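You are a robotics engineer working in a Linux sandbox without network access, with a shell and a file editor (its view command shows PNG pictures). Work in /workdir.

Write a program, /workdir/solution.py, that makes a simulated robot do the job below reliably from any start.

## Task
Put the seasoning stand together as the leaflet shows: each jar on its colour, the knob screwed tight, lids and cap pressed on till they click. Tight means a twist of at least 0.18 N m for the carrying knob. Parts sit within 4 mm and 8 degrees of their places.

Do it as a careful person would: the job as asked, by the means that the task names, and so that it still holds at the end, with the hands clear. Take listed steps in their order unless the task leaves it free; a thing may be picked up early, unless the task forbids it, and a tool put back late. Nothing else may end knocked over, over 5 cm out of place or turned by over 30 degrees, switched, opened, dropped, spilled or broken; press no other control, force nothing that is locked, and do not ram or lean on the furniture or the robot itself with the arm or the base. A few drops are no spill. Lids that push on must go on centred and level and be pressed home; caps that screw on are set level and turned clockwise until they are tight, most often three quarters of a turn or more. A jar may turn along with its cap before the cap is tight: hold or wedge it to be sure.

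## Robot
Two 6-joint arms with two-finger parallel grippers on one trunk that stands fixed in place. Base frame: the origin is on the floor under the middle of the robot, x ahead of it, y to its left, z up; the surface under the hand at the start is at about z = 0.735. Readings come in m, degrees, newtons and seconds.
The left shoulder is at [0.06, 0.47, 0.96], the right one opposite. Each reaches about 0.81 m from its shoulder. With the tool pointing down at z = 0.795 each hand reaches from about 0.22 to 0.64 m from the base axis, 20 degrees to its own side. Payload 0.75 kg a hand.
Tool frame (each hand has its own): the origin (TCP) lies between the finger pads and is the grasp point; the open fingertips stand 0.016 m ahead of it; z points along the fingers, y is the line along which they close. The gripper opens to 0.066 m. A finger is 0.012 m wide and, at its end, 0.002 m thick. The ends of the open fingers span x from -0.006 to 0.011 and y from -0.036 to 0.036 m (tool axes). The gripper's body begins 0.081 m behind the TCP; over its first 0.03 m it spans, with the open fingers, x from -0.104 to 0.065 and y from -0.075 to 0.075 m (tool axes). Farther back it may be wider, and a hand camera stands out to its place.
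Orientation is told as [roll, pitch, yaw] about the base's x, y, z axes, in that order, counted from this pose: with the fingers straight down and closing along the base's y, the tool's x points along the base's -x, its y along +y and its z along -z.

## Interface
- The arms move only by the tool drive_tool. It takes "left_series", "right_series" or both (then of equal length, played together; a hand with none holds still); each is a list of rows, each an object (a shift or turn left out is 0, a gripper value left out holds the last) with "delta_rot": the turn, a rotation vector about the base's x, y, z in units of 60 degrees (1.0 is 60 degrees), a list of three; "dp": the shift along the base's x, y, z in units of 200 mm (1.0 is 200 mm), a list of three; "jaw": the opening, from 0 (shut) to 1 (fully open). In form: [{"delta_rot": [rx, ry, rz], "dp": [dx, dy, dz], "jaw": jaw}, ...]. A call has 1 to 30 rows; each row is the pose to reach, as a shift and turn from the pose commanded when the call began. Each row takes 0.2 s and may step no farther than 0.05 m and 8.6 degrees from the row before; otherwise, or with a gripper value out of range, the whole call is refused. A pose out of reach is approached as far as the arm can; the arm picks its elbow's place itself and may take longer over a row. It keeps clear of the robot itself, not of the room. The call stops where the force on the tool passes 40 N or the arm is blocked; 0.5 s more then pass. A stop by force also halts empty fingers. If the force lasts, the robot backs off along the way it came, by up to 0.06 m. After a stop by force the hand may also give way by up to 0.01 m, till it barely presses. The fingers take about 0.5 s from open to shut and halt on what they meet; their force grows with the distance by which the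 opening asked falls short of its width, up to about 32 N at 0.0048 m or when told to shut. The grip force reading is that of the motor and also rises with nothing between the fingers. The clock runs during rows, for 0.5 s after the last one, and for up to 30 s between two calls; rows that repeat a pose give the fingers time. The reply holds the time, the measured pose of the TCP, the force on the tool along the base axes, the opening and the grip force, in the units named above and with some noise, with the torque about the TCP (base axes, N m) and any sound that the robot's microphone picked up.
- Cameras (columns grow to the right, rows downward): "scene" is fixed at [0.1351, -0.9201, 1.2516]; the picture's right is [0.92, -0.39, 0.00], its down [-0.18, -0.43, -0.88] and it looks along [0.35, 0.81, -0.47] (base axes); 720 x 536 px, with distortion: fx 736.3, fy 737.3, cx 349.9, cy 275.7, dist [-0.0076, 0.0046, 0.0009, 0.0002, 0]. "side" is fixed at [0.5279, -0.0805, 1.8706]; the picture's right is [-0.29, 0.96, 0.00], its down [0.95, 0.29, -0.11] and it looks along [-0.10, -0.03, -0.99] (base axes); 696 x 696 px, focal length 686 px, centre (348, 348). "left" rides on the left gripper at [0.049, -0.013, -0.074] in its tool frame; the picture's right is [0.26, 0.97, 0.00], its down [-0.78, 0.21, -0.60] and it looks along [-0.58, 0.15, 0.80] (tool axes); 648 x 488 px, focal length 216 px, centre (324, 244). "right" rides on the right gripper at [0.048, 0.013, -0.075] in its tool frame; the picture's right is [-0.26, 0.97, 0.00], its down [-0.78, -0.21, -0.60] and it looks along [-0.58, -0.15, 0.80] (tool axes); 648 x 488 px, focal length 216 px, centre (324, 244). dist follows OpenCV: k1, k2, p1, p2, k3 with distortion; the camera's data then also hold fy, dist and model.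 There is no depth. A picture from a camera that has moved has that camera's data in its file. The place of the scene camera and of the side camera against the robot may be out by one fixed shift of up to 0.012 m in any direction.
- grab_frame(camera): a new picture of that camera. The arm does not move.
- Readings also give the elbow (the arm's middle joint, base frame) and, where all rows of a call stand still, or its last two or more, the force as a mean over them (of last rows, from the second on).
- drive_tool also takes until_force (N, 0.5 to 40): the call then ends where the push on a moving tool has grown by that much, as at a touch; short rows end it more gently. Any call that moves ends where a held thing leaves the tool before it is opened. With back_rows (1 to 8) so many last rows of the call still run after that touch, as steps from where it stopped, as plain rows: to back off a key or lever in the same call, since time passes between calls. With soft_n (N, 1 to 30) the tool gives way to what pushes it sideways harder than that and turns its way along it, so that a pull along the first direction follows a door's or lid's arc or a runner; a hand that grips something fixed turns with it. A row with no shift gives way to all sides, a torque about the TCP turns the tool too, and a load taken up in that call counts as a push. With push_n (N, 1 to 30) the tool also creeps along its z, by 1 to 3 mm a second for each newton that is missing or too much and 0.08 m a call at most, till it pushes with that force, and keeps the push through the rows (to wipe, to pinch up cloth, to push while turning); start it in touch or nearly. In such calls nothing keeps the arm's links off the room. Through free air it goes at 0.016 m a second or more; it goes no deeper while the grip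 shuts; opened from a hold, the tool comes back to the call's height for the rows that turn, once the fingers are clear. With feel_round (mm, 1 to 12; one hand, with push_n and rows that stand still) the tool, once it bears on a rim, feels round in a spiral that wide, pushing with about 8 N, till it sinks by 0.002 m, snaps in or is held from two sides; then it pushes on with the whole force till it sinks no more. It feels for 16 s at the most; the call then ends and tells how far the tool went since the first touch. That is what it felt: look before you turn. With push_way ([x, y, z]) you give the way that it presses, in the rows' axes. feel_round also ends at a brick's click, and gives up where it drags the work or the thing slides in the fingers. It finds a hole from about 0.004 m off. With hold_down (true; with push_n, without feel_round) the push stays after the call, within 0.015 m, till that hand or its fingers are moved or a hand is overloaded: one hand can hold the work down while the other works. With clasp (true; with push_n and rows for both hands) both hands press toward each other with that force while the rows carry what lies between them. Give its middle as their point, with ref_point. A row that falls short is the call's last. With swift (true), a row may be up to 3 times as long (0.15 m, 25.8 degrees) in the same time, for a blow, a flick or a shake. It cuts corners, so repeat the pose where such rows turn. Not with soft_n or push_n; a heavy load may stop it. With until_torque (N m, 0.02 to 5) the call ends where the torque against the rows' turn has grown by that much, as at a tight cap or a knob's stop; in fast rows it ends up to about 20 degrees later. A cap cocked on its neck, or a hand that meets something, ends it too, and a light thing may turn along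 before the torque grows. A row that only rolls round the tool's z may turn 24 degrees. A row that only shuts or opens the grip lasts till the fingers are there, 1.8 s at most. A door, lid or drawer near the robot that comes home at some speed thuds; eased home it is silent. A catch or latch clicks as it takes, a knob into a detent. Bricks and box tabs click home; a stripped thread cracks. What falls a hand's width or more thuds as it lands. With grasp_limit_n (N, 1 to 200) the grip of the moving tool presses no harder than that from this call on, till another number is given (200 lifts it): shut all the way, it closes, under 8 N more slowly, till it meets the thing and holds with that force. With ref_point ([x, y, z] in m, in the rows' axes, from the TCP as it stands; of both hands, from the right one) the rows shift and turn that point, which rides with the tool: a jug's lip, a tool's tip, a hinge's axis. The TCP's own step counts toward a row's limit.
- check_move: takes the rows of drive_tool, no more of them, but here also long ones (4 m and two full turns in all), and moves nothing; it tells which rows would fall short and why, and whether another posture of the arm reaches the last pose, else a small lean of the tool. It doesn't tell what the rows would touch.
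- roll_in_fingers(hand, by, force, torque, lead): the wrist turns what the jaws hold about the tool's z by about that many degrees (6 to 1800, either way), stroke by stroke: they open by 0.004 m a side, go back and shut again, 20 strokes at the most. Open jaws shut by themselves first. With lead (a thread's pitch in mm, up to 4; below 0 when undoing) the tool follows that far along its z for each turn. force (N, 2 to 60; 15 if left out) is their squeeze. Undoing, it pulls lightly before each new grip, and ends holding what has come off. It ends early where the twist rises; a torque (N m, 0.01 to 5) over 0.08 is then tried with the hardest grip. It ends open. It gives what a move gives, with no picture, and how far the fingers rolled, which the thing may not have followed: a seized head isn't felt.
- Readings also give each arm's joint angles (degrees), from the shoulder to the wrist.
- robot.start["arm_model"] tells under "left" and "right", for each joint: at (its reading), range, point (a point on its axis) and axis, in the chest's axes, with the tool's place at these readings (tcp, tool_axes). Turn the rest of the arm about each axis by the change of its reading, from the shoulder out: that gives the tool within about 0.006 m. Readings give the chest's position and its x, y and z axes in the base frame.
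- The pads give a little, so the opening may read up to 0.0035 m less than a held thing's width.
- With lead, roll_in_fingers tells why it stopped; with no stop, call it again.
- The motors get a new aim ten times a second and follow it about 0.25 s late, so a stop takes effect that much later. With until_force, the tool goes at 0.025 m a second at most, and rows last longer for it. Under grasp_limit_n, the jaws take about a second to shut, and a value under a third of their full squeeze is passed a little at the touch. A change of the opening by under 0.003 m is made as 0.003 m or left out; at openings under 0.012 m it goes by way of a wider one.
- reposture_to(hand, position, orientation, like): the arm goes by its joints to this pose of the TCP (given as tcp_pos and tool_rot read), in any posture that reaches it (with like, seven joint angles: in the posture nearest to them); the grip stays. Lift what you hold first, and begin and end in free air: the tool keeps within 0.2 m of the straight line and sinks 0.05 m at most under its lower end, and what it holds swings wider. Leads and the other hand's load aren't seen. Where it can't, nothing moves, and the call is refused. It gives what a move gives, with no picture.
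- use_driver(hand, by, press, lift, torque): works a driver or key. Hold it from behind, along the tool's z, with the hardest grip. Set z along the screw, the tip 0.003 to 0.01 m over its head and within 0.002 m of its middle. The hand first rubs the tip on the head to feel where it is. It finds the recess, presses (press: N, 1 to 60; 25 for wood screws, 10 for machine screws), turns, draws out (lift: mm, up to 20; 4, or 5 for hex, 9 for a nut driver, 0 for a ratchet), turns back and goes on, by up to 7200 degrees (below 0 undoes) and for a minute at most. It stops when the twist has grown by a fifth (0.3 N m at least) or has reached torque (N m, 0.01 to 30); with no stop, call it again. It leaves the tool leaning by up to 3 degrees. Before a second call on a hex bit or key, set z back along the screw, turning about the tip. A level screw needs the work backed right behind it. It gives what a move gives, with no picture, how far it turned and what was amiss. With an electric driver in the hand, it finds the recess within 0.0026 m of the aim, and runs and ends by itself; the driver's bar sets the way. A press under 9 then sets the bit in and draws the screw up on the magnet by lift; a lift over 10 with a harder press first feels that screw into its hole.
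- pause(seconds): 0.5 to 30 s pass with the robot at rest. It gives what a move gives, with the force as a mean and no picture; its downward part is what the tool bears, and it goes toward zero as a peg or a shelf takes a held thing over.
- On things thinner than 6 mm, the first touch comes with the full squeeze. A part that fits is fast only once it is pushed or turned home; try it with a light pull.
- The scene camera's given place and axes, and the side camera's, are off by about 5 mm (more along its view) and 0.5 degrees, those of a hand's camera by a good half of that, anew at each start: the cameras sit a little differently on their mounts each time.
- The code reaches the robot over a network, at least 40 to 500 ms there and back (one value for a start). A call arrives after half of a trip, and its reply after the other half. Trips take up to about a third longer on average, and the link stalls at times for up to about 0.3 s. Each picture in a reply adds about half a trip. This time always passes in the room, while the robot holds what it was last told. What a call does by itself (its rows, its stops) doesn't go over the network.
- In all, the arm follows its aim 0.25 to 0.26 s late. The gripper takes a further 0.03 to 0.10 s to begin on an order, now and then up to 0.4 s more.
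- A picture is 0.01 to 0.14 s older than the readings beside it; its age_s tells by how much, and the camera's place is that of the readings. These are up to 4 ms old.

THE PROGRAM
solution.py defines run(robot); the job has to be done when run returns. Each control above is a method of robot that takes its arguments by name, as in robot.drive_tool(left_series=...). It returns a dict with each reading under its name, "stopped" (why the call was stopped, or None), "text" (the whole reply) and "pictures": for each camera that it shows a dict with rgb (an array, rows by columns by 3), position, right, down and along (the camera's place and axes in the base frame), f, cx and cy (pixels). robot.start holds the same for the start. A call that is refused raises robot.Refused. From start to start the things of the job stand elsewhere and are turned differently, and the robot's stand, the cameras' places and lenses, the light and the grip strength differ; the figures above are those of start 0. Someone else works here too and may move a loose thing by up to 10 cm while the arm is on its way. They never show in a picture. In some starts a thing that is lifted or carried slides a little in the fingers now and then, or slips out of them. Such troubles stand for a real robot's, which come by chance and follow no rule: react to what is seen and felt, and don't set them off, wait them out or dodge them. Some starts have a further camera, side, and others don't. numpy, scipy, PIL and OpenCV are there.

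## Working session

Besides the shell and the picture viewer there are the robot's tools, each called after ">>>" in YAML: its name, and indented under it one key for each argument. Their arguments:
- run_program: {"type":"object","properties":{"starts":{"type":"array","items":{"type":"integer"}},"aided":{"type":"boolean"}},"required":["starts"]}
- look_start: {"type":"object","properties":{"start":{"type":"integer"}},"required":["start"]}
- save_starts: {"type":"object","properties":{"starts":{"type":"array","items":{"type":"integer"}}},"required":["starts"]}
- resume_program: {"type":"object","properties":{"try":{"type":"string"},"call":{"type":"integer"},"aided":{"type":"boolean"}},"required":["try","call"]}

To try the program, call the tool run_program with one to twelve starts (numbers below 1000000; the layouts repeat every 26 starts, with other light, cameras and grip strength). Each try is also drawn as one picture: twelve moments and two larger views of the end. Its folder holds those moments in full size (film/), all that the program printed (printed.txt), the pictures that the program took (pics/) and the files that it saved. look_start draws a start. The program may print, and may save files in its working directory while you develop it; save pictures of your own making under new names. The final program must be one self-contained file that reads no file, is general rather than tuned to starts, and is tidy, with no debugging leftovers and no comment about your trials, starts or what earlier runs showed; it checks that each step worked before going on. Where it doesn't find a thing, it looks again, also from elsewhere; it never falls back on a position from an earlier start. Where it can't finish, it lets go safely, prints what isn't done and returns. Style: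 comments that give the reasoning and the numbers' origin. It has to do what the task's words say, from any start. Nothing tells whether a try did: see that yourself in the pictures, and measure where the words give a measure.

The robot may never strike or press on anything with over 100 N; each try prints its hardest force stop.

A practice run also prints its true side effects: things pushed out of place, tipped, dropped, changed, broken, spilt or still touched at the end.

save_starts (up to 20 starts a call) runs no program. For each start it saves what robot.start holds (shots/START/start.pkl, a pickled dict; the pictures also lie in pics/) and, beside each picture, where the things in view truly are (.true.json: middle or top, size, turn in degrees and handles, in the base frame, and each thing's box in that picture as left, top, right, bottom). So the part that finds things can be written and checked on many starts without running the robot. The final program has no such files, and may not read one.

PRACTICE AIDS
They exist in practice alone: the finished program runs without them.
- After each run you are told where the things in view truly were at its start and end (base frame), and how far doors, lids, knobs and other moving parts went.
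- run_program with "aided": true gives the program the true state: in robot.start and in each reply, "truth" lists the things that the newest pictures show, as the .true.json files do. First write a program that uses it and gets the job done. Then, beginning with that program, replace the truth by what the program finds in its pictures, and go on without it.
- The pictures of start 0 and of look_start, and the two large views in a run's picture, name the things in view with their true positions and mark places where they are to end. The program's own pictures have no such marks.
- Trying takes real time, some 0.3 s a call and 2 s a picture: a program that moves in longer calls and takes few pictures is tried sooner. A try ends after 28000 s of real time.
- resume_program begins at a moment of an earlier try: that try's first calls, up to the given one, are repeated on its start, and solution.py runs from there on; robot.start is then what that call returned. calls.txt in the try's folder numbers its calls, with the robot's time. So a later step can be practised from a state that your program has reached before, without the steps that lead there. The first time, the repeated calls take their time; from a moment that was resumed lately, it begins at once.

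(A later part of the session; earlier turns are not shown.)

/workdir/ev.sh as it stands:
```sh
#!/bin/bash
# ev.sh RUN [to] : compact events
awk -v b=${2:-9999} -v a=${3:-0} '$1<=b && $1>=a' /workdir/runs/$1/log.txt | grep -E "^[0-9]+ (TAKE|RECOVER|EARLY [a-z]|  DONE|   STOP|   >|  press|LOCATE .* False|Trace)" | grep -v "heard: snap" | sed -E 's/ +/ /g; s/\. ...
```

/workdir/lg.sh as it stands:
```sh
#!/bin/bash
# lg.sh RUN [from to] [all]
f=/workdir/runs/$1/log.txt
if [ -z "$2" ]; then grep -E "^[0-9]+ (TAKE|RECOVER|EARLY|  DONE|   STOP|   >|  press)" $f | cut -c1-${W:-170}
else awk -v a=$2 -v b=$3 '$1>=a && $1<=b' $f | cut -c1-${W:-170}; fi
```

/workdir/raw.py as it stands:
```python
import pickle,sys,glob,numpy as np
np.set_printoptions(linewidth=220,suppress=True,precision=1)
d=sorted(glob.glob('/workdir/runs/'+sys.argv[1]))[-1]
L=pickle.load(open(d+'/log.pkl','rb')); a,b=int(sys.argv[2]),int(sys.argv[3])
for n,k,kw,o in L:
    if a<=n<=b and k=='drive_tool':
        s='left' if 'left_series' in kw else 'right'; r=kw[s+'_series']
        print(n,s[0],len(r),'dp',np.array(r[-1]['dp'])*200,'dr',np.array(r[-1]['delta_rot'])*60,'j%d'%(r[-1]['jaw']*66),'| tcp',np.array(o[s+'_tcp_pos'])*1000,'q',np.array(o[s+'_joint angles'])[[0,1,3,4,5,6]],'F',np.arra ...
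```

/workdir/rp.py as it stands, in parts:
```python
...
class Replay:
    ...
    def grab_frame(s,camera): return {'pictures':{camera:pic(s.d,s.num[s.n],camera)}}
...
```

```bash
cd /workdir && for s in 38 35; do grep stroke runs/018_start$s/log.txt | sed -E 's/ +/ /g; s/tilt \[[^]]*\]//g' | cut -c1-130 | awk 'NR%3==1'; echo; done; W=130 ./ev.sh 018_start38 | sed -n '8,34p'; python raw.py 018_start28 180 204 | cut -c1-165
```

```text
168 stroke False went 119 knob foot [ 0.1 0.1 59.9]  | yaw -0.1 | base foot [0.2 1.7 0. ]  yaw -0.1
189 stroke False went 120 knob foot [ 0.4 -0. 58.5]  | yaw -0.0 | base foot [-1.7 -0.5 0. ]  yaw -0.1
210 stroke False went 120 knob foot [ 0.5 -0.1 57.2]  | yaw 0.1 | base foot [-1.7 -1.2 0. ]  yaw -0.2
231 stroke False went 119 knob foot [ 0.4 -0.1 56.2]  | yaw 0.1 | base foot [-2.9 -2.3 0. ]  yaw -0.5
255 stroke False went 120 knob foot [ 0.3 -0.1 55.3]  | yaw 0.2 | base foot [-3.3 -3. 0. ]  yaw -0.5
279 stroke False went 120 knob foot [ 0.3 -0. 54.3]  | yaw 0.2 | base foot [-3.3 -3.5 0. ]  yaw -0.7
301 stroke True went 4 knob foot [ 0.2 -0.3 53.8]  | yaw -0.2 | base foot [-3.7 -5.2 0. ]  yaw -0.4

125 stroke False went 140 knob foot [ 0. -0.3 59.8]  | yaw -0.4 | base foot [0. 0.3 0. ]  yaw 0.2
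150 stroke False went 140 knob foot [ 0.1 -0.1 58.6]  | yaw -0.4 | base foot [0.2 0.7 0. ]  yaw 0.2
176 stroke False went 139 knob foot [ 0.1 -0.1 57.4]  | yaw -0.4 | base foot [-0.8 -0.3 0. ]  yaw -0.4
202 stroke False went 139 knob foot [ 0.1 -0.1 56.2]  | yaw -0.4 | base foot [-1.1 -0.7 0. ]  yaw -0.4
231 stroke False went 140 knob foot [ 0.1 -0.1 55. ]  | yaw -0.4 | base foot [-0.3 0.2 0. ]  yaw -0.9
253 stroke True went 64 knob foot [-0.1 -0.3 54.1]  | yaw -0.9 | base foot [0.1 0.2 0. ]  yaw -1.1

113 TAKE knob(z0.1): right @50] pitch 90 q[21 59 51 17 75 -41] cost 10.2 to [258 -32 752] z0.0
130 DONE knob foot [-226.5 28.4 2.9] tilt [45 44.8] |B [0.5 0.2 0 ] yaw -0.0 T[-3 6 -1] tilt 84
130 TAKE knob(z0.1): left @79] pitch -50 q[-45 47 84 -47 56 117] cost 5.1 to [484 -66 805] z1.0
156 DONE knob foot [-0.1 -0 59.9] tilt [0.3 -0.2] |B [-0.2 0 0 ] yaw 0.0 T[-0 10 1] tilt 0
299 STOP 3 (right hand): the torque grew by the amount asked
305 STOP 5 (right hand): the torque grew by the amount asked
308 TAKE peanut jar(z1.0): right @58] pitch 0 q[18 39 80 -0 62 -14] cost 4.9 to [335 -60 735] z1.0
325 DONE peanut jar foot [-144.6 6.8 -9.7] tilt [0.5 -0.1] |B [-4.6 -5.6 0 ] yaw 0.2 T[-1 6 -0] tilt 0
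325 TAKE peanut jar(z1.0): left @58] pitch 28 q[-62 41 82 -0 28 -4] cost 2.9 to [514 -15 758] z1.0
352 DONE peanut jar foot [34.5 56.2 9.1] tilt [-0.3 0.3] |B [-5.4 -5.8 0 ] yaw 0.1 T[-2 10 1] tilt 0
352 TAKE pickle jar(z1.0): right @58] pitch 14 q[9 29 99 -2 38 8] cost 2.3 to [512 -127 758] z1.0
399 DONE pickle jar foot [34.2 -56.3 9.4] tilt [-0.1 -0.4] |B [-5.6 -6 0 ] yaw 0.1 T[-0 9 1] tilt 0
399 TAKE chilli jar(z-0.0): right @58] pitch -66 q[55 22 134 -59 34 99] cost 6.6 to [443 -15 758] z1.0
580 DONE chilli jar foot [-36.2 55.8 9.4] tilt [0.3 -0.3] |B [-1.9 -3 0 ] yaw -0.4 T[-3 6 1] tilt 0
580 TAKE sugar jar(z1.0): right @58] pitch 0 q[6 19 115 -0 44 4] cost 2.0 to [445 -123 758] z1.0
633 DONE sugar jar foot [-33.4 -56.1 9.8] tilt [-1.3 -0.2] |B [-3.1 -5.2 0 ] yaw -0.2 T[0 19 0] tilt 0
633 TAKE lid 4(z1.0): right @20] pitch 7 q[2 50 66 0 57 -1] cost 5.9 to [335 -60 735] z1.0
648 DONE lid 4 foot [-144.8 17.5 -10.1] tilt [-0.1 -0.2] |B [-2.8 -5.4 0 ] yaw -0.2 T[-1 16 -0] tilt 0
648 TAKE lid 4(z1.0): left @20] pitch 21 q[-61 47 78 -0 33 -4] cost 3.8 to [515 -26 817] z1.0
676 RECOVER the lid 4 doesn't go in []
684 DONE lid 4 foot [-142 15.9 -10.5] tilt [2.5 -0.2] |B [-2.8 -5.3 0 ] yaw -0.3 T[-1 17 -0] tilt 0
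684 TAKE lid 4(z1.0): left @20] pitch 28 q[-61 45 84 -4 23 -1] cost 3.8 to [505 -22 817] z1.0
790 RECOVER the lid 4 doesn't go in []
797 DONE lid 4 foot [-143.2 16.8 -10.4] tilt [1.7 0.6] |B [-2.7 -5.3 0 ] yaw -0.3 T[1 17 -0] tilt 0
797 TAKE lid 4(z1.0): left @20] pitch 35 q[-68 46 85 42 28 -75] cost 4.6 to [505 -21 817] z1.0
899 RECOVER the lid 4 doesn't go in []
907 DONE lid 4 foot [-143 17.7 -9.9] tilt [0.4 0.4] |B [-2.2 -6 0 ] yaw -0.3 T[1 16 -1] tilt 0
181 l 19 dp [-5.  -0.2 -9.6] dr [ -1.9   2.6 110. ] j46 | tcp [479.7  51.7 892.4] q [ 50.4  47.   50.7 -17.1  73.3  65.6] F [-8. 11. -0.] w47.2  
182 l 1 dp [1.9 2.7 5.1] dr [-0.5 -0.5  0.4] j46 | tcp [480.   51.2 891.2] q [ 50.4  47.1  50.7 -17.2  73.1  65.8] F [ 7. -9.  2.] w47.2  
183 l 2 dp [0. 0. 0.] dr [0. 0. 0.] j0 | tcp [479.9  51.1 891.3] q [ 50.4  47.1  50.7 -17.2  73.1  66. ] F [ 4. -5. -0.] w32.2  
184 l 2 dp [ -9.8  -1.6 -27.1] dr [ 1.7  2.6 -0.4] j0 | tcp [480.   51.1 891.2] q [ 50.4  47.1  50.7 -17.2  73.1  66. ] F [ 1.  2. 12.] w32.2  
185 l 19 dp [11.   4.5  5.2] dr [  -2.3   -0.8 -110.2] j0 | tcp [482.6  51.  893.3] q [ 38.9  48.1  48.6  18.4  74.7 -63. ] F [-12.  10.  10.] w32.2  
186 l 2 dp [ 1.9 -3.5 29.3] dr [-1.1 -2.1  0.1] j0 | tcp [482.6  53.5 893.7] q [ 39.   48.3  48.   17.5  75.7 -62.6] F [-0.  1. -5.] w32.2  
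187 l 2 dp [0. 0. 0.] dr [0. 0. 0.] j46 | tcp [483.1  52.6 894.7] q [ 39.   48.2  47.8  17.6  75.7 -62.6] F [-2.  3. -3.] w47.2  
189 l 19 dp [ -3.8   1.  -10.2] dr [ -2.    3.2 110.3] j46 | tcp [481.8  53.9 895.7] q [ 50.1  46.6  50.9 -17.2  73.2  65.6] F [-8. 11. -0.] w47.2  
190 l 1 dp [0.2 3.6 1.4] dr [-0.2 -0.1  0.2] j46 | tcp [481.   54.8 891. ] q [ 50.1  46.6  51.7 -17.2  72.6  65.7] F [ 6. -8.  1.] w47.2  
191 l 2 dp [0. 0. 0.] dr [0. 0. 0.] j0 | tcp [480.7  54.7 890.8] q [ 50.1  46.5  51.8 -17.2  72.6  65.8] F [ 5. -6. -0.] w32.2  
192 l 2 dp [-13.   -5.1 -31. ] dr [ 1.7  2.8 -0.9] j0 | tcp [481.   54.6 890.7] q [ 50.1  46.8  51.4 -17.2  72.9  65.8] F [-5.  9. 15.] w32.2  
193 l 19 dp [11.   3.9  6.1] dr [  -3.5   -1.  -109.8] j0 | tcp [483.1  54.  892.8] q [ 38.4  47.4  50.2  19.1  73.8 -63.5] F [-9.  9. 13.] w32.2  
194 l 2 dp [ 5.1  0.3 28.2] dr [-1.3 -1.9  0.8] j0 | tcp [482.7  54.3 893. ] q [ 38.4  47.5  50.   19.   74.1 -63.6] F [-5.  3. -3.] w32.2  
195 l 2 dp [0. 0. 0.] dr [0. 0. 0.] j46 | tcp [483.6  55.3 892.7] q [ 38.5  47.4  50.   18.6  74.1 -63.3] F [ 2. -1. -1.] w47.2  
197 l 19 dp [ -4.9  -1.1 -10.4] dr [ -0.4   3.2 109.7] j46 | tcp [479.9  56.3 890.2] q [ 50.   46.5  51.9 -16.9  72.9  65.2] F [-8. 11. -0.] w47.2  
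198 l 2 dp [0. 0. 0.] dr [0. 0. 0.] j0 | tcp [479.6  56.1 890.3] q [ 50.   46.6  51.6 -16.9  73.2  65.6] F [-1.  2.  1.] w32.2  
199 l 2 dp [-12.   -2.8 -24.3] dr [ 1.2  2.6 -0.3] j0 | tcp [479.8  56.  890.1] q [ 50.   46.7  51.5 -16.9  73.3  65.8] F [ 2.  1. 18.] w32.2  
200 l 19 dp [11.9  3.4  6. ] dr [  -3.8   -1.3 -109.8] j0 | tcp [483.1  56.  892.2] q [ 38.3  47.4  50.2  19.   74.2 -63.1] F [-13.  15.  13.] w32.2  
201 l 2 dp [ 5.5  2.1 27.7] dr [-0.9 -1.5  1.2] j0 | tcp [483.2  56.  892.5] q [ 38.5  47.9  49.2  18.4  75.1 -62.3] F [-6.  5. -1.] w32.2  
202 l 2 dp [0. 0. 0.] dr [0. 0. 0.] j46 | tcp [483.2  55.4 893.9] q [ 38.5  47.9  48.9  18.4  75.2 -62.1] F [-6.  6. -2.] w47.2  
204 l 19 dp [-5.4 -1.6 -9.8] dr [ -0.6   2.7 109.3] j46 | tcp [480.   57.7 889. ] q [ 49.9  45.8  53.5 -16.9  71.5  66. ] F [-8. 10. -0.] w47.2  
```

```bash
cd /workdir && ./lg.sh 018_start38 399 450 | cut -c1-130; echo ...; ./lg.sh 018_start38 570 633 | grep -E "look|in " | cut -c1-110;  ./lg.sh 018_start38 658 676 | cut -c1-130
```

```text
399         look base 86/207 plate 86/669 bench 95/272 pickle jar 83/98
399   DONE pickle jar foot [ 34.2 -56.3   9.4] tilt [-0.1 -0.4] | base foot [-5.6 -6.   0. ] tilt [0. 0.] yaw 0.1  TRUE d[-0.  9. 
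399 BRING chilli jar
399 TAKE chilli jar(z-0.0): right at[ 0.  0. 58.] pitch -66 q[ 55.  22. 134. -59.  34.  99.] op 66 cost 6.6 to [443. -15. 758.] z1
401         look base 93/35 plate 83/60 bench 95/154 chilli jar 87/139
403         look base 87/49 plate 86/84 bench 94/136 chilli jar 79/143
405         look base 88/51 plate 74/88 bench 95/132 chilli jar 82/164
408         look base 0/0 plate 83/16 bench 95/124 chilli jar 88/164
408   held foot [-50.5  -0.6  32.8] axis [ 66.4   0.6 -23.6] 0.0489
408   carry cost 2.8 q [ 69.  61.  61. -73.  73. -65.] op 66
411         look base 86/63 plate 88/401 bench 97/382 chilli jar 81/165
415         look base 70/120 plate 88/424 bench 97/387 chilli jar 72/164
415     hover [-0.7  0.1  2.3] tilt [0.  0.1]
416       sunk [-1.2  0.1 -5.1] F [-3. -6.  1.]
417         look base 77/109 plate 87/446 bench 98/384 chilli jar 78/164
417   in plate [-0.  -0.2 -4.3] foot [-50.3  -1.   32.8] axis [ 66.1   1.1 -23.8]
420         look base 87/134 plate 91/474 bench 95/398 chilli jar 85/137
422         look base 87/138 plate 91/472 bench 95/396 chilli jar 84/138
424         look base 86/139 plate 90/475 bench 94/393 chilli jar 84/138
424     hover [1.1 0.1 3.1] tilt [-1.  -0.2]
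425       sunk [1.1 1.8 1.7] F [-2. -3.  2.]
426         look base 87/145 plate 87/469 bench 93/384 chilli jar 84/140
431         look base 86/147 plate 86/477 bench 96/389 chilli jar 83/143
433         look base 86/148 plate 86/483 bench 95/386 chilli jar 83/140
435         look base 87/148 plate 86/483 bench 95/380 chilli jar 84/139
435     hover [ 0.5 -0.1  3. ] tilt [ 0.6 -0.4]
436       sunk [0.3 1.4 1.7] F [-4. -8.  3.]
437         look base 86/148 plate 85/481 bench 94/373 chilli jar 85/139
439         look base 87/149 plate 86/482 bench 94/384 chilli jar 83/142
442         look base 87/149 plate 86/481 bench 95/382 chilli jar 83/142
445         look base 87/149 plate 86/481 bench 95/377 chilli jar 83/142
445     hover [1.1 0.6 3.3] tilt [ 0.9 -0.5]
446       sunk [0.  2.1 2.3] F [-4. -8.  4.]
447         look base 86/148 plate 86/475 bench 96/376 chilli jar 85/141
...
570         look base 90/140 plate 87/478 bench 95/398 chilli jar 82/141
574         look base 86/140 plate 87/481 bench 95/389 chilli jar 82/137
577         look base 87/145 plate 93/496 bench 93/373 chilli jar 86/127
577   in base [-0.5 -0.5 -6.5] foot [-50.8  -0.4  32. ] axis [ 67.1   0.3 -22.9]
580         look base 73/117 plate 88/567 bench 98/398 chilli jar 87/83
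583         look base 97/9 plate 0/0 bench 98/247 sugar jar 91/116
585         look base 0/0 plate 0/0 bench 96/276 sugar jar 85/136
587         look base 0/0 plate 0/0 bench 96/280 sugar jar 83/162
590         look base 0/0 plate 0/0 bench 98/245 sugar jar 81/162
592         look base 71/53 plate 93/497 bench 99/286 sugar jar 83/165
594         look base 71/29 plate 90/482 bench 99/277 sugar jar 83/163
596         look base 67/57 plate 92/464 bench 98/272 sugar jar 83/163
596   in plate [ 1.3  0.1 -4.5] foot [ 3.5  1.1 66.5] axis [ -0.7  -1.3 -88.6]
600         look base 64/22 plate 90/446 bench 98/236 sugar jar 83/143
602         look base 70/22 plate 91/447 bench 98/236 sugar jar 82/152
606         look base 72/21 plate 90/452 bench 98/232 sugar jar 83/154
608         look base 69/28 plate 91/455 bench 98/233 sugar jar 85/163
613         look base 65/33 plate 90/462 bench 98/235 sugar jar 83/163
615         look base 72/21 plate 90/453 bench 98/233 sugar jar 82/151
617         look base 73/30 plate 91/457 bench 98/232 sugar jar 84/163
620         look base 68/24 plate 91/453 bench 98/234 sugar jar 83/154
622         look base 69/34 plate 90/467 bench 98/233 sugar jar 83/163
625         look base 67/25 plate 89/464 bench 98/234 sugar jar 83/163
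628         look base 80/22 plate 91/435 bench 98/232 sugar jar 82/141
628   in base [-0.  -0.9 -4. ] foot [ 3.6  1.2 66.4] axis [ -0.7  -1.4 -88.5]
633         look base 79/38 plate 91/571 bench 98/314 sugar jar 88/110
658         look base 85/174 plate 96/159 bench 96/99 lid 4 77/134
658   held foot [12.1  0.1 26.9] axis [-21.9   0.  -68.1] 0.0144
658   carry cost 1.6 q [-46.  55.  44.  -3.  57.   1.] op 31
660         look base 86/31 plate 86/559 bench 95/228 peanut jar 87/59 lid 4 79/135
663         look base 84/30 plate 86/533 bench 94/216 peanut jar 78/54 lid 4 77/136
667         look base 88/28 plate 89/482 bench 94/226 peanut jar 74/37 lid 4 77/136
667     hover [0.8 0.8 4.8] tilt [-3.8  1.3]
668       sunk [ 1.9 -1.8  0.9] F [-0.  1.  4.]
669         look base 83/31 plate 88/471 bench 90/219 peanut jar 76/39 lid 4 76/134
673         look base 74/28 plate 88/474 bench 92/215 peanut jar 75/35 lid 4 73/135
673     hover [0.4 0.1 2.9] tilt [-2.8 -0.1]
674       sunk [ 0.6 -0.9  1. ] F [-2.  3.  2.]
675         look base 84/30 plate 87/476 bench 93/210 peanut jar 82/34 lid 4 77/135
676 RECOVER the lid 4 doesn't go in []
```

```bash
cd /workdir && grep -l "feel_round" *.py src_bak1/*.py runs/*/solution.py; grep -l "push_n" *.py runs/*/solution.py; grep -h "feel_round" runs/*/calls.txt | cut -c1-220 | head; grep -h -i -E "felt|feel" runs/*/printed.txt | cut -c1-260 | head -12
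```

```text
(no output)
```

```bash
cd /workdir && cat > solution.py <<'E'
import numpy as np
def run(robot):
    s=robot.start; side='left' if s['left_gripper_width']<0.055 and s['left_gripper_force']>5 else 'right'
    p0=np.array(s[side+'_tcp_pos']); t=[s['t']]
    def go(d,n=2,**k):
        r=robot.drive_tool(**{side+'_series':[{'dp':[x/200 for x in d]}]*n},**k); show(r,k); return r
    def show(r,k):
        extra=[l for l in r['text'].split('\n') if l.strip() and not l.startswith(('t:','left_','right_','chest','left joints','right joints','stops so far'))]
        print('%.1fs'%(r['t']-t[0]),((np.array(r[side+'_tcp_pos'])-p0)*1e3).round(1),np.round(r[side+'_wrist_force']),' '.join(extra)[:260] if k else ''); t[0]=r['t']
    for d in ([0,0,0],[5,0,0],[-8,5,0],[0,-10,0]):
        if any(d): go(d,1)
        r=go([0,0,0],2,push_n=8,feel_round=4,push_way=[0,0,-1])
        robot.grab_frame(camera=side)
        for _ in range(4):
            p=np.array(r[side+'_tcp_pos']); e=(p0-p)*1e3
            if abs(e[2])<1.2 and np.linalg.norm(e)<3: break
            r=robot.drive_tool(**{side+'_series':[{'dp':list(np.clip(e,-20,20)/200)}]})
        show(r,None)
E
```

```text
(no output)
```

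>>> resume_program:
  try: "018_start38"
  call: 424

```text
start 38: the program ran to its end; ended at 978 s after 24 calls; force stops 0; side effects: sn chilli is still touched; picture: runs/019_start38/film.png
truly, at the start (base frame, m): bamboo spacer middle [0.487, -0.224, 0.76], turned 2.0 degrees; bamboo guard plate middle [0.595, 0.229, 0.763], turned -90.0 degrees; chilli jar middle [0.337, -0.267, 0.76], turned -87.0 degrees; sugar jar middle [0.432, -0.432, 0.78], turned -145.0 degrees; peanut jar middle [0.528, -0.311, 0.78], turned -90.0 degrees; pickle jar middle [0.535, -0.393, 0.78], turned 85.0 degrees; bamboo spoon middle [0.445, 0.319, 0.796], turned -90.0 degrees; bamboo spoon middle [0.445, 0.259, 0.796], turned -90.0 degrees; bamboo spoon middle [0.445, 0.199, 0.796], turned -90.0 degrees; bamboo spoon middle [0.445, 0.139, 0.796], turned -90.0 degrees; toothpick pot middle [0.628, 0.04, 0.78], turned -53.0 degrees; carrying knob middle [0.554, -0.223, 0.76], turned -127.0 degrees; jar lid middle [0.625, -0.131, 0.757], turned -90.0 degrees; jar lid middle [0.625, -0.221, 0.757], turned -90.0 degrees; jar lid middle [0.625, -0.311, 0.757], turned -90.0 degrees; jar lid middle [0.619, -0.447, 0.757], turned -138.0 degrees
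truly, at the end (base frame, m): bamboo spacer middle [0.476, -0.064, 0.78], turned 17.0 degrees; bamboo guard plate middle [0.475, -0.065, 0.797], turned -89.0 degrees; chilli jar middle [0.44, -0.007, 0.8], turned 91.0 degrees; sugar jar middle [0.432, -0.432, 0.78], turned -145.0 degrees; peanut jar middle [0.509, -0.007, 0.79], turned -70.0 degrees; pickle jar middle [0.511, -0.121, 0.79], turned 159.0 degrees; bamboo spoon middle [0.445, 0.319, 0.796], turned -90.0 degrees; bamboo spoon middle [0.445, 0.259, 0.796], turned -90.0 degrees; bamboo spoon middle [0.445, 0.199, 0.796], turned -90.0 degrees; bamboo spoon middle [0.445, 0.139, 0.796], turned -90.0 degrees; toothpick pot middle [0.628, 0.04, 0.78], turned -53.0 degrees; carrying knob middle [0.476, -0.064, 0.845], turned 137.0 degrees; jar lid middle [0.625, -0.131, 0.757], turned -90.0 degrees; jar lid middle [0.625, -0.221, 0.757], turned -90.0 degrees; jar lid middle [0.625, -0.311, 0.757], turned -90.0 degrees; jar lid middle [0.619, -0.447, 0.757], turned -138.0 degrees
10.2s [ -1.6  -2.7 -12.7] [-1. -3.  0.] the right tool went since the first touch: [-0.0028, -0.0037, -0.0077] stopped in row 2 (right hand): it sank and bears again, or is held from two sides; the commanded pose is now the measured one
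3.2s [-0.7 -0.3 -0.1] [ 1. -0. -6.] 
1.0s [1.6 1.3 2.9] [-4. -3. -4.] 
10.5s [  0.9  -1.2 -12.8] [-0. -3.  0.] the right tool went since the first touch: [-0.0021, -0.003, -0.0078] stopped in row 2 (right hand): it sank and bears again, or is held from two sides; the commanded pose is now the measured one
4.1s [-0.3 -1.5 -0.5] [ 1. -1. -5.] 
0.9s [-1.3  1.1  5.4] [-1. -5. -3.] 
8.7s [ -0.5   2.  -13.3] [-1. -4.  1.] the right tool went since the first touch: [0.0004, -0.0003, -0.0078] stopped in row 2 (right hand): it sank and bears again, or is held from two sides; the commanded pose is now the measured one
2.3s [-1.3  0.1 -0.8] [ 4. 11. -8.] 
0.9s [-3.8 -4.9  0. ] [ 5. 16. -8.] 
19.4s [ -1.4  -6.1 -14.3] [-4. -8. 13.] the right tool went since the first touch: [0.0013, -0.0013, -0.0012]
4.1s [-0.3 -1.4 -5.3] [-0. -3. -8.]
```

```bash
cd /workdir && ls && wc -l src/*.py && cat src/a_geom.py src/b_parts.py
```

```text
E.pkl
V.pkl
V2.pkl
VS0.pkl
__pycache__
an1.py
an10.py
an11.py
an12.py
an13.py
an14.py
an2.py
an3.py
an4.py
an5.py
an6.py
an7.py
an8.py
an9.py
ba.py
ba2.py
ba3.py
ba4.py
body2.pkl
cal1.py
crop.py
dev.py
e1.py
e2.py
ed.py
ev.sh
exp.py
f1.py
f2.py
f3.py
f4.py
f5.py
fl.py
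kin.py
lg.sh
lib0.py
m1.py
m2.py
mk.sh
mont.py
o1.txt
o2.txt
pic.py
pics
plot.py
q1.py
q2.py
q3.py
q4.py
q5.py
q6.py
q7.py
q8.py
q9.py
raw.py
rp.py
runs
shots
solution.py
src
src_bak1
src_bak2
start0
t1.py
t2.py
t3.py
t4.py
t5.py
t6.py
t7.py
t8.py
v
x1.py
x2.py
x3.py
x4.py
x5.py
x6.py
x7.py
x8.py
xlib.py
zdev.py
zlog.py
   240 src/a_geom.py
   114 src/b_parts.py
   191 src/c_see.py
   243 src/d_arm.py
   211 src/e_world.py
   131 src/f_plan.py
   228 src/g_grip.py
   210 src/h_hand.py
    90 src/i_screw.py
   259 src/j_find.py
   185 src/k_job.py
  2102 total
import itertools
from collections import namedtuple
from contextlib import contextmanager
from functools import cached_property

import cv2
import numpy as np
from scipy import ndimage
from scipy.spatial import ConvexHull
from scipy.spatial.transform import Rotation

MM = 0.001
DEG = np.pi / 180
UP = np.array([0.0, 0.0, 1.0])


# ---------------------------------------------------------------- poses (4 x 4 matrices)

def frame(rot=np.eye(3), pos=(0, 0, 0)):
    """A pose, or a stack of poses."""
    pose = np.zeros(np.broadcast_shapes(np.shape(rot)[:-2], np.shape(pos)[:-1]) + (4, 4))
    pose[..., :3, :3], pose[..., :3, 3], pose[..., 3, 3] = rot, pos, 1
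    return pose


def shift(x=0.0, y=0.0, z=0.0):
    return frame(pos=[x, y, z])


def inverse(pose):
    back = np.swapaxes(pose[..., :3, :3], -1, -2)
    return frame(back, -(back @ pose[..., :3, 3:])[..., 0])


def apply(pose, points):
    moved = np.asarray(points) @ np.swapaxes(pose[..., :3, :3], -1, -2)
    return moved + (pose[..., None, :3, 3] if np.ndim(points) > 1 else pose[..., :3, 3])


def unit(v):
    return v / (np.linalg.norm(v, axis=-1, keepdims=True) + 1e-12)


def turn(vector):
    return cv2.Rodrigues(np.asarray(vector, float))[0]


def turn_of(rot):
    return Rotation.from_matrix(rot).as_rotvec()


def spin(angles, i, j):
    rots = np.zeros(np.shape(angles) + (3, 3)) + np.eye(3)
    rots[..., i, i] = rots[..., j, j] = np.cos(angles)
    rots[..., j, i] = np.sin(angles)
    rots[..., i, j] = -np.sin(angles)
    return rots


def rot_y(angles):
    return spin(angles, 2, 0)


def rot_z(angles):
    return spin(angles, 0, 1)


def wrap(a):
    return (a + np.pi) % (2 * np.pi) - np.pi


def angle_between(a, b):
    return np.arctan2(np.linalg.norm(np.cross(a, b)), np.dot(a, b))


def swing(a, b):
    """The shortest rotation that takes direction a to direction b."""
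    return turn(unit(np.cross(a, b) + [1e-9, 0, 0]) * angle_between(a, b))


def nudge(step, pivot):
    """The motion that turns by step[3:] about a pivot and shifts it by step[:3]."""
    rot = turn(step[3:])
    return frame(rot, pivot + step[:3] - rot @ pivot)


def difference(goal, pose):
    """Shift of the origin and rotation vector that take pose to goal."""
    return np.r_[goal[:3, 3] - pose[:3, 3], turn_of(goal[:3, :3] @ pose[:3, :3].T)]


def spread(shifts, turns, axes=np.eye(3)):
    """A 6 x 6 covariance from standard deviations along and about the given axes."""
    root = np.kron(np.eye(2), axes) * np.r_[np.ones(3) * shifts, np.ones(3) * turns]
    return root @ root.T


def carry(old, new):
    """The matrix that takes a small motion told about one pivot to the same motion about another."""
    matrix = np.eye(6)
    matrix[:3, 3:] = np.cross(np.eye(3), new - old).T
    return matrix


# ---------------------------------------------------------------- shapes
# Each shape can tell its edges (for the cameras), which lines of sight it blocks, and how far
# points are from it (for keeping clear). Edges are rows of point and step to the next point.

EDGE_STEP = 1.0 * MM


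def circle(x, y, z, radius):
    count = max(16, int(2 * np.pi * radius / EDGE_STEP))
    a = np.arange(count) * 2 * np.pi / count
    step = 2 * np.pi * radius / count
    return np.c_[x + radius * np.cos(a), y + radius * np.sin(a), z + 0 * a,
                 -step * np.sin(a), step * np.cos(a), 0 * a]


def line(a, b):
    a, b = np.asarray(a, float), np.asarray(b, float)
    count = max(2, int(np.linalg.norm(b - a) / EDGE_STEP))
    return np.c_[a + np.outer(np.arange(count) + 0.5, b - a) / count, np.tile((b - a) / count, (count, 1))]


def z_span(points, ray, low, high):
    """The stretch of each ray (0 at the point, 1 at the eye) that lies between two heights."""
    rise = np.where(np.abs(ray[:, 2]) < 1e-9, 1e-9, ray[:, 2])
    a, b = (low - points[:, 2]) / rise, (high - points[:, 2]) / rise
    return np.maximum(np.minimum(a, b), 0), np.minimum(np.maximum(a, b), 1)


class Lathe:
    """A turned solid, from its profile of (radius, height) in mm, and the rings that show on it."""

    def __init__(self, profile, rings, centre=(0, 0)):
        self.profile = np.array(profile, float) * MM
        self.rings = np.vstack([np.zeros((0, 6))] + [circle(0, 0, z * MM, r * MM) for r, z in rings])
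        self.centre = np.r_[centre, 0] * MM
        self.bands = [(a, b) for a, b in zip(self.profile, self.profile[1:]) if b[1] > a[1]]

    def edges(self, eye):
        eye = eye - self.centre
        found, away, bearing = [self.rings], np.hypot(eye[0], eye[1]), np.arctan2(eye[1], eye[0])
        for (r0, z0), (r1, z1) in self.bands:
            cosine = (r0 + (r1 - r0) * (eye[2] - z0) / (z1 - z0)) / max(away, 1e-6)
            if abs(cosine) < 1:
                for a in bearing + np.arccos(cosine) * np.array([-1, 1]):
                    c, s = np.cos(a), np.sin(a)
                    found.append(line([r0 * c, r0 * s, z0], [r1 * c, r1 * s, z1]))
        return np.vstack(found) + np.r_[self.centre, 0, 0, 0]

    def blocks(self, points, eye, skin):
        points, ray = points - self.centre, eye - points
        hit = np.zeros(len(points), bool)
        for (r0, z0), (r1, z1) in self.bands:
            t0, t1 = z_span(points, ray, z0 + 0.1 * MM, z1 - 0.1 * MM)
            slope = (r1 - r0) / (z1 - z0)
            radius, growth = r0 + skin + slope * (points[:, 2] - z0), slope * ray[:, 2]
            a = ray[:, 0] ** 2 + ray[:, 1] ** 2 - growth ** 2
            b = points[:, 0] * ray[:, 0] + points[:, 1] * ray[:, 1] - radius * growth
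            c = points[:, 0] ** 2 + points[:, 1] ** 2 - radius ** 2
            for t in (t0, t1, np.clip(-b / np.where(a > 1e-12, a, 1e-12), t0, t1)):
                hit |= (t0 < t1) & (a * t * t + 2 * b * t + c < 0)
        return hit

    def distance(self, points):
        points = points - self.centre
        r, z = np.hypot(points[..., 0], points[..., 1]), points[..., 2]
        best = np.inf
        for (r0, z0), (r1, z1) in self.bands:
            side = r - np.interp(z, [z0, z1], [r0, r1])
            end = np.maximum(z0 - z, z - z1)
            best = np.minimum(best, np.where((side > 0) & (end > 0), np.hypot(side, end), np.maximum(side, end)))
        return best

    def skin(self):
        """Points on the surface."""
        heights = [(r, z) for (r0, z0), (r1, z1) in self.bands
                   for r, z in np.linspace([r0, z0], [r1, z1], 2 + int((z1 - z0) / (12 * MM)))]
        a = np.arange(12) * np.pi / 6
        return np.vstack([np.c_[r * np.cos(a), r * np.sin(a), z + 0 * a] for r, z in heights]) + self.centre


class Slab:
    """A board (lowest and highest corner, mm) with round holes (x, y, radius, height of the floor)."""

    def __init__(self, low, high, holes=(), discs=(), foot=True):
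        self.low, self.high = np.array(low, float) * MM, np.array(high, float) * MM
        self.holes = np.array(holes, float).reshape(-1, 4) * MM
        (x0, y0, z0), (x1, y1, z1) = self.low, self.high
        corners = [(x0, y0), (x1, y0), (x1, y1), (x0, y1), (x0, y0)]
        found = [line([*a, z], [*b, z]) for a, b in zip(corners, corners[1:]) for z in (z1, z0)[:1 + foot]]
        found += [circle(x, y, z, r) for x, y, r, floor in self.holes for z in (z1, floor)]
        found += [circle(*np.array([x, y, z, r]) * MM) for x, y, r, z in discs]
        self.lines = np.vstack(found)

    def edges(self, eye):
        return self.lines

    def blocks(self, points, eye, skin):
        ray = eye - points
        ray = np.where(np.abs(ray) < 1e-9, 1e-9, ray)
        grow = np.array([skin, skin, -0.1 * MM])
        a, b = (self.low - grow - points) / ray, (self.high + grow - points) / ray
        t0, t1 = np.maximum(np.minimum(a, b).max(1), 0), np.minimum(np.maximum(a, b).min(1), 1)
        hit = t0 < t1
        enter, leave = points + t0[:, None] * ray, points + t1[:, None] * ray
        for x, y, r, floor in self.holes:
            hit &= ~((np.hypot(*(enter[:, :2] - [x, y]).T) < r - skin) & (enter[:, 2] > floor - 0.5 * MM)
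                     & (np.hypot(*(leave[:, :2] - [x, y]).T) < r - skin))
        return hit

    def distance(self, points):
        beyond = np.maximum(self.low - points, points - self.high)
        best = np.linalg.norm(np.maximum(beyond, 0), axis=-1) + np.minimum(beyond.max(-1), 0)
        for x, y, r, floor in self.holes:
            inside = r - np.hypot(points[..., 0] - x, points[..., 1] - y)
            best = np.maximum(best, np.minimum(inside, points[..., 2] - floor) if floor > self.low[2] else inside)
        return best

    def skin(self):
        return np.vstack([self.lines[::12, :3], self.low, self.high])


class Hull:
    """A convex piece of the gripper, from its corners in mm."""

    def __init__(self, corners):
        self.corners = np.array(corners, float) * MM
        self.faces = np.unique(ConvexHull(self.corners).equations.round(7), axis=0)

    def blocks(self, points, eye, skin):
        outside = points @ self.faces[:, :3].T + self.faces[:, 3] - skin
        rate = (eye - points) @ self.faces[:, :3].T
        t = -outside / np.where(np.abs(rate) < 1e-12, 1e-12, rate)
        return np.where(rate < 0, t, 0).max(1).clip(0) < np.where(rate >= 0, t, 1).min(1).clip(None, 1)

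    def distance(self, points):
        return (points @ self.faces[:, :3].T + self.faces[:, 3]).max(-1)


# ---------------------------------------------------------------- the kit and the gripper
# Sizes are in mm, measured on the parts. A turned part has its origin in the middle of its foot.
# The bench (the mat and what is fixed round it) has its origin on the mat, where the base is laid out.

MAT_TOP, TABLE_TOP = 0.745, 0.735
CORNERS = [(-1, -1), (-1, 1), (1, -1), (1, 1)]
WELLS = {name: (35 * sx, 56 * sy) for name, (sx, sy) in zip(("sugar", "chilli", "pickle", "peanut"), CORNERS)}
SPOON_HOLES = [(35 * sx, 108 * sy) for sx, sy in CORNERS]
POT_HOLE = (-46, 0)
COLLARS = [(-37, 254.7 + 60 * k) for k in (-1, 0, 1, 2)]
RAILS = (112.9, 284.7, 16)
BASE_TOP, FLOOR, PLATE_FOOT, PLATE_TOP, STUD_TOP = 19.5, 10, 49.5, 54.5, 67.2


class Wire:
    """Edges with nothing behind them."""

    def __init__(self, rows):
        self.rows = np.vstack(rows)

    def edges(self, eye):
        return self.rows

    def blocks(self, points, eye, skin):
        return np.zeros(len(points), bool)


def drum(radius, low, high, bore=0):
    return Lathe([(radius, low), (radius, high)], [(r, z) for r in (radius, bore) if r for z in (low, high)])


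class Kind:
    """What a camera sees of a part, what it is to keep clear of, and its height."""

    def __init__(self, seen, solid=None, height=0):
        self.seen, self.solid, self.height = seen, solid or seen, height * MM
        self.skin = np.vstack([shape.skin() for shape in self.solid])
        self.boxes = [(shape.skin().min(0), shape.skin().max(0)) for shape in self.solid]
        self.middle = (self.skin.min(0) + self.skin.max(0)) / 2
        self.reach = np.linalg.norm(self.skin - self.middle, axis=1).max()


FIXED = [Slab([-86.9, -416.3, -10], [195, 418.7, 0], foot=False)] + [
    Lathe([(12, 0), (12, 15.5)], [(12, 0), (12, 15.5)], at) for at in COLLARS]
# Also to be kept clear of: the mat's rim, the leaning leaflet (in two steps), the wall at the table's left end.
BENCH = Kind(FIXED + [Wire([line([0.195, -0.4, 0.0145], [0.195, 0.4, 0.0145])])],
             FIXED + [Slab([195, -416, -10], [207, 418, 14.5]), Slab([228, -310, -10], [420, 130, 100]),
                      Slab([265, -310, 100], [420, 130, 300]), Slab([-115, 590, -10], [400, 800, 700])])
BASE = Kind([Slab([-70, -125, 0], [70, 125, BASE_TOP],
                  [(*at, 25.7, FLOOR) for at in WELLS.values()] + [(*at, 6.7, FLOOR) for at in SPOON_HOLES]
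                  + [(*POT_HOLE, 13.75, FLOOR)], [(*at, 18.9, FLOOR) for at in WELLS.values()]),
             Lathe([(3, BASE_TOP), (3, STUD_TOP)], [(3, STUD_TOP)])], height=BASE_TOP)
PLATE = Kind([Slab([-70, -125, 0], [70, 125, 5], [(*at, 26.5, 0) for at in WELLS.values()]
                   + [(*at, 7.6, 0) for at in SPOON_HOLES] + [(*POT_HOLE, 14.6, 0), (0, 0, 3.5, 0)])], height=5)
SPACER = Kind([drum(11, 0, 30, 3.5)], height=30)
KNOB = Kind([Lathe([(10.9, 0), (10.9, 18), (7.8, 30), (7.8, 64), (16.8, 69.5), (16.8, 86.2), (14.2, 90)],
                   [(10.9, 0), (10.9, 18), (16.8, 69.5), (16.8, 86.2), (14.2, 90)])], height=90)
# The glass hardly shows, so a jar is measured by its contents.
JAR = Kind([drum(22.5, 4.2, 55)], [drum(25, 0, 70)], height=70)
NECK = Lathe([(25, 55), (25, 58), (23.7, 60), (23.7, 70)], [(23.7, 70)])
LID = Kind([Lathe([(28, 0), (28, 9.6), (7.1, 9.6), (7.1, 23), (1, 25)], [(28, 9.6), (7.1, 9.6), (7.1, 23)])], height=25)
POT = Kind([Lathe([(12.75, 0), (12.75, 60.3), (11.35, 60.3), (11.35, 68.5)],
                  [(12.75, 0), (12.75, 60.3), (11.35, 68.5)])], height=70)
CAP = Kind([Lathe([(15, 0), (15, 17), (13, 19)], [(15, 0), (15, 17), (13, 19)])], height=19)
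BOWL = Wire([[[-3 * MM, 12.9 * MM * np.cos(a), (86.5 + 17.2 * np.sin(a)) * MM, 0, -MM * np.sin(a), MM * np.cos(a)]
              for a in np.linspace(-1, np.pi + 1, 80)]])
SPOON = Kind([Lathe([(6, 0), (6, 69)], [(6, 0)]), BOWL],
             [drum(6, 0, 70), Slab([-4.5, -9, 70], [4.5, 9, 104]), Slab([-4.5, -13, 77], [4.5, 13, 97])], height=104)

# A finger's cross-sections in the tool frame: z, lowest and highest x, and how far its inner and
# outer face lie outside half the opening.
FINGER = np.array([[15.4, -1.5, 8.4, 0, 1.8], [-38.6, -21, 19.3, 5.5, 26.1],
                   [-50, -26, 31, 6.6, 30], [-78, -26, 26, 0, 30]])
# Balls (x, y, z, radius) round the rail, the hand camera, the block opposite it, and the wrist.
BODY = np.array([(x, y, -95, 14) for x in (-10, 10) for y in range(-63, 64, 18)]
                + [(x, y, -84, 15) for x in (32, 50) for y in (-14, 14)]
                + [(x, y, -120, 22) for x in (-87, -62, -35) for y in (-8, 8)]
                + [(0, 0, z, 40) for z in (-128, -160, -200)], float)
GRIP_POINT = np.array([3, 0, 9]) * MM  # in the tool frame: the middle of the flat ends of the fingers


def finger_corners(sections, width, side):
    return [(x, side * (width / 2 / MM + y), z) for z, x0, x1, y0, y1 in sections for x in (x0, x1) for y in (y0, y1)]


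def finger_hulls(width):
    return [Hull(finger_corners(FINGER[k:k + n], width, side)) for k, n in ((0, 2), (1, 3)) for side in (-1, 1)]


def finger_edges(width):
    """The sharp edges of both fingers; they show the camera where it sits on the hand."""
    def at(x, z, out=0.0):
        return np.array([x, width / 2 / MM + 0.52 + 0.102 * (10 - z) + out, z]) * MM
    near, far, notch = at(8.4, 15.4), at(-1.5, 15.4), at(2.23, -2.22)
    rows = np.vstack([line(near, far), line(far, at(-26.5, -54)), line(near, at(20, -42)),
                      line(at(8.4, 15.4, 1.74), at(19.3, -38.6, 20.6)), line(notch, at(-17.1, -56.2)),
                      line(notch, at(11.7, -48.8)), line(at(-17.1, -56.2), at(15, -56.2))])
    return Wire([rows, rows * [1, -1, 1, 1, -1, 1]])


def hand_balls(width):
    """Points on the fingers and balls round the rest of the hand (x, y, z, radius in m).

    The farther from the fingertips, the more each is grown: the hand's tilt is less sure than its place.
    """
    heights = np.array([15.4, 12, 8, 4, 0, -5, -11, -18, -25, -32, -39, -50, -62, -75])
    sections = np.array([np.interp(-heights, -FINGER[:, 0], column) for column in FINGER.T]).T
    middles = [(z, (x0 + x1) / 2, (x0 + x1) / 2, y0, y1) for z, x0, x1, y0, y1 in sections]
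    points = np.unique([p for side in (-1, 1) for p in finger_corners([*sections, *middles], width, side)], axis=0)
    balls = np.vstack([np.c_[points, np.zeros(len(points))], BODY])
    balls[:, 3] += 0.022 * (15.4 - balls[:, 2])
    return balls * MM
```

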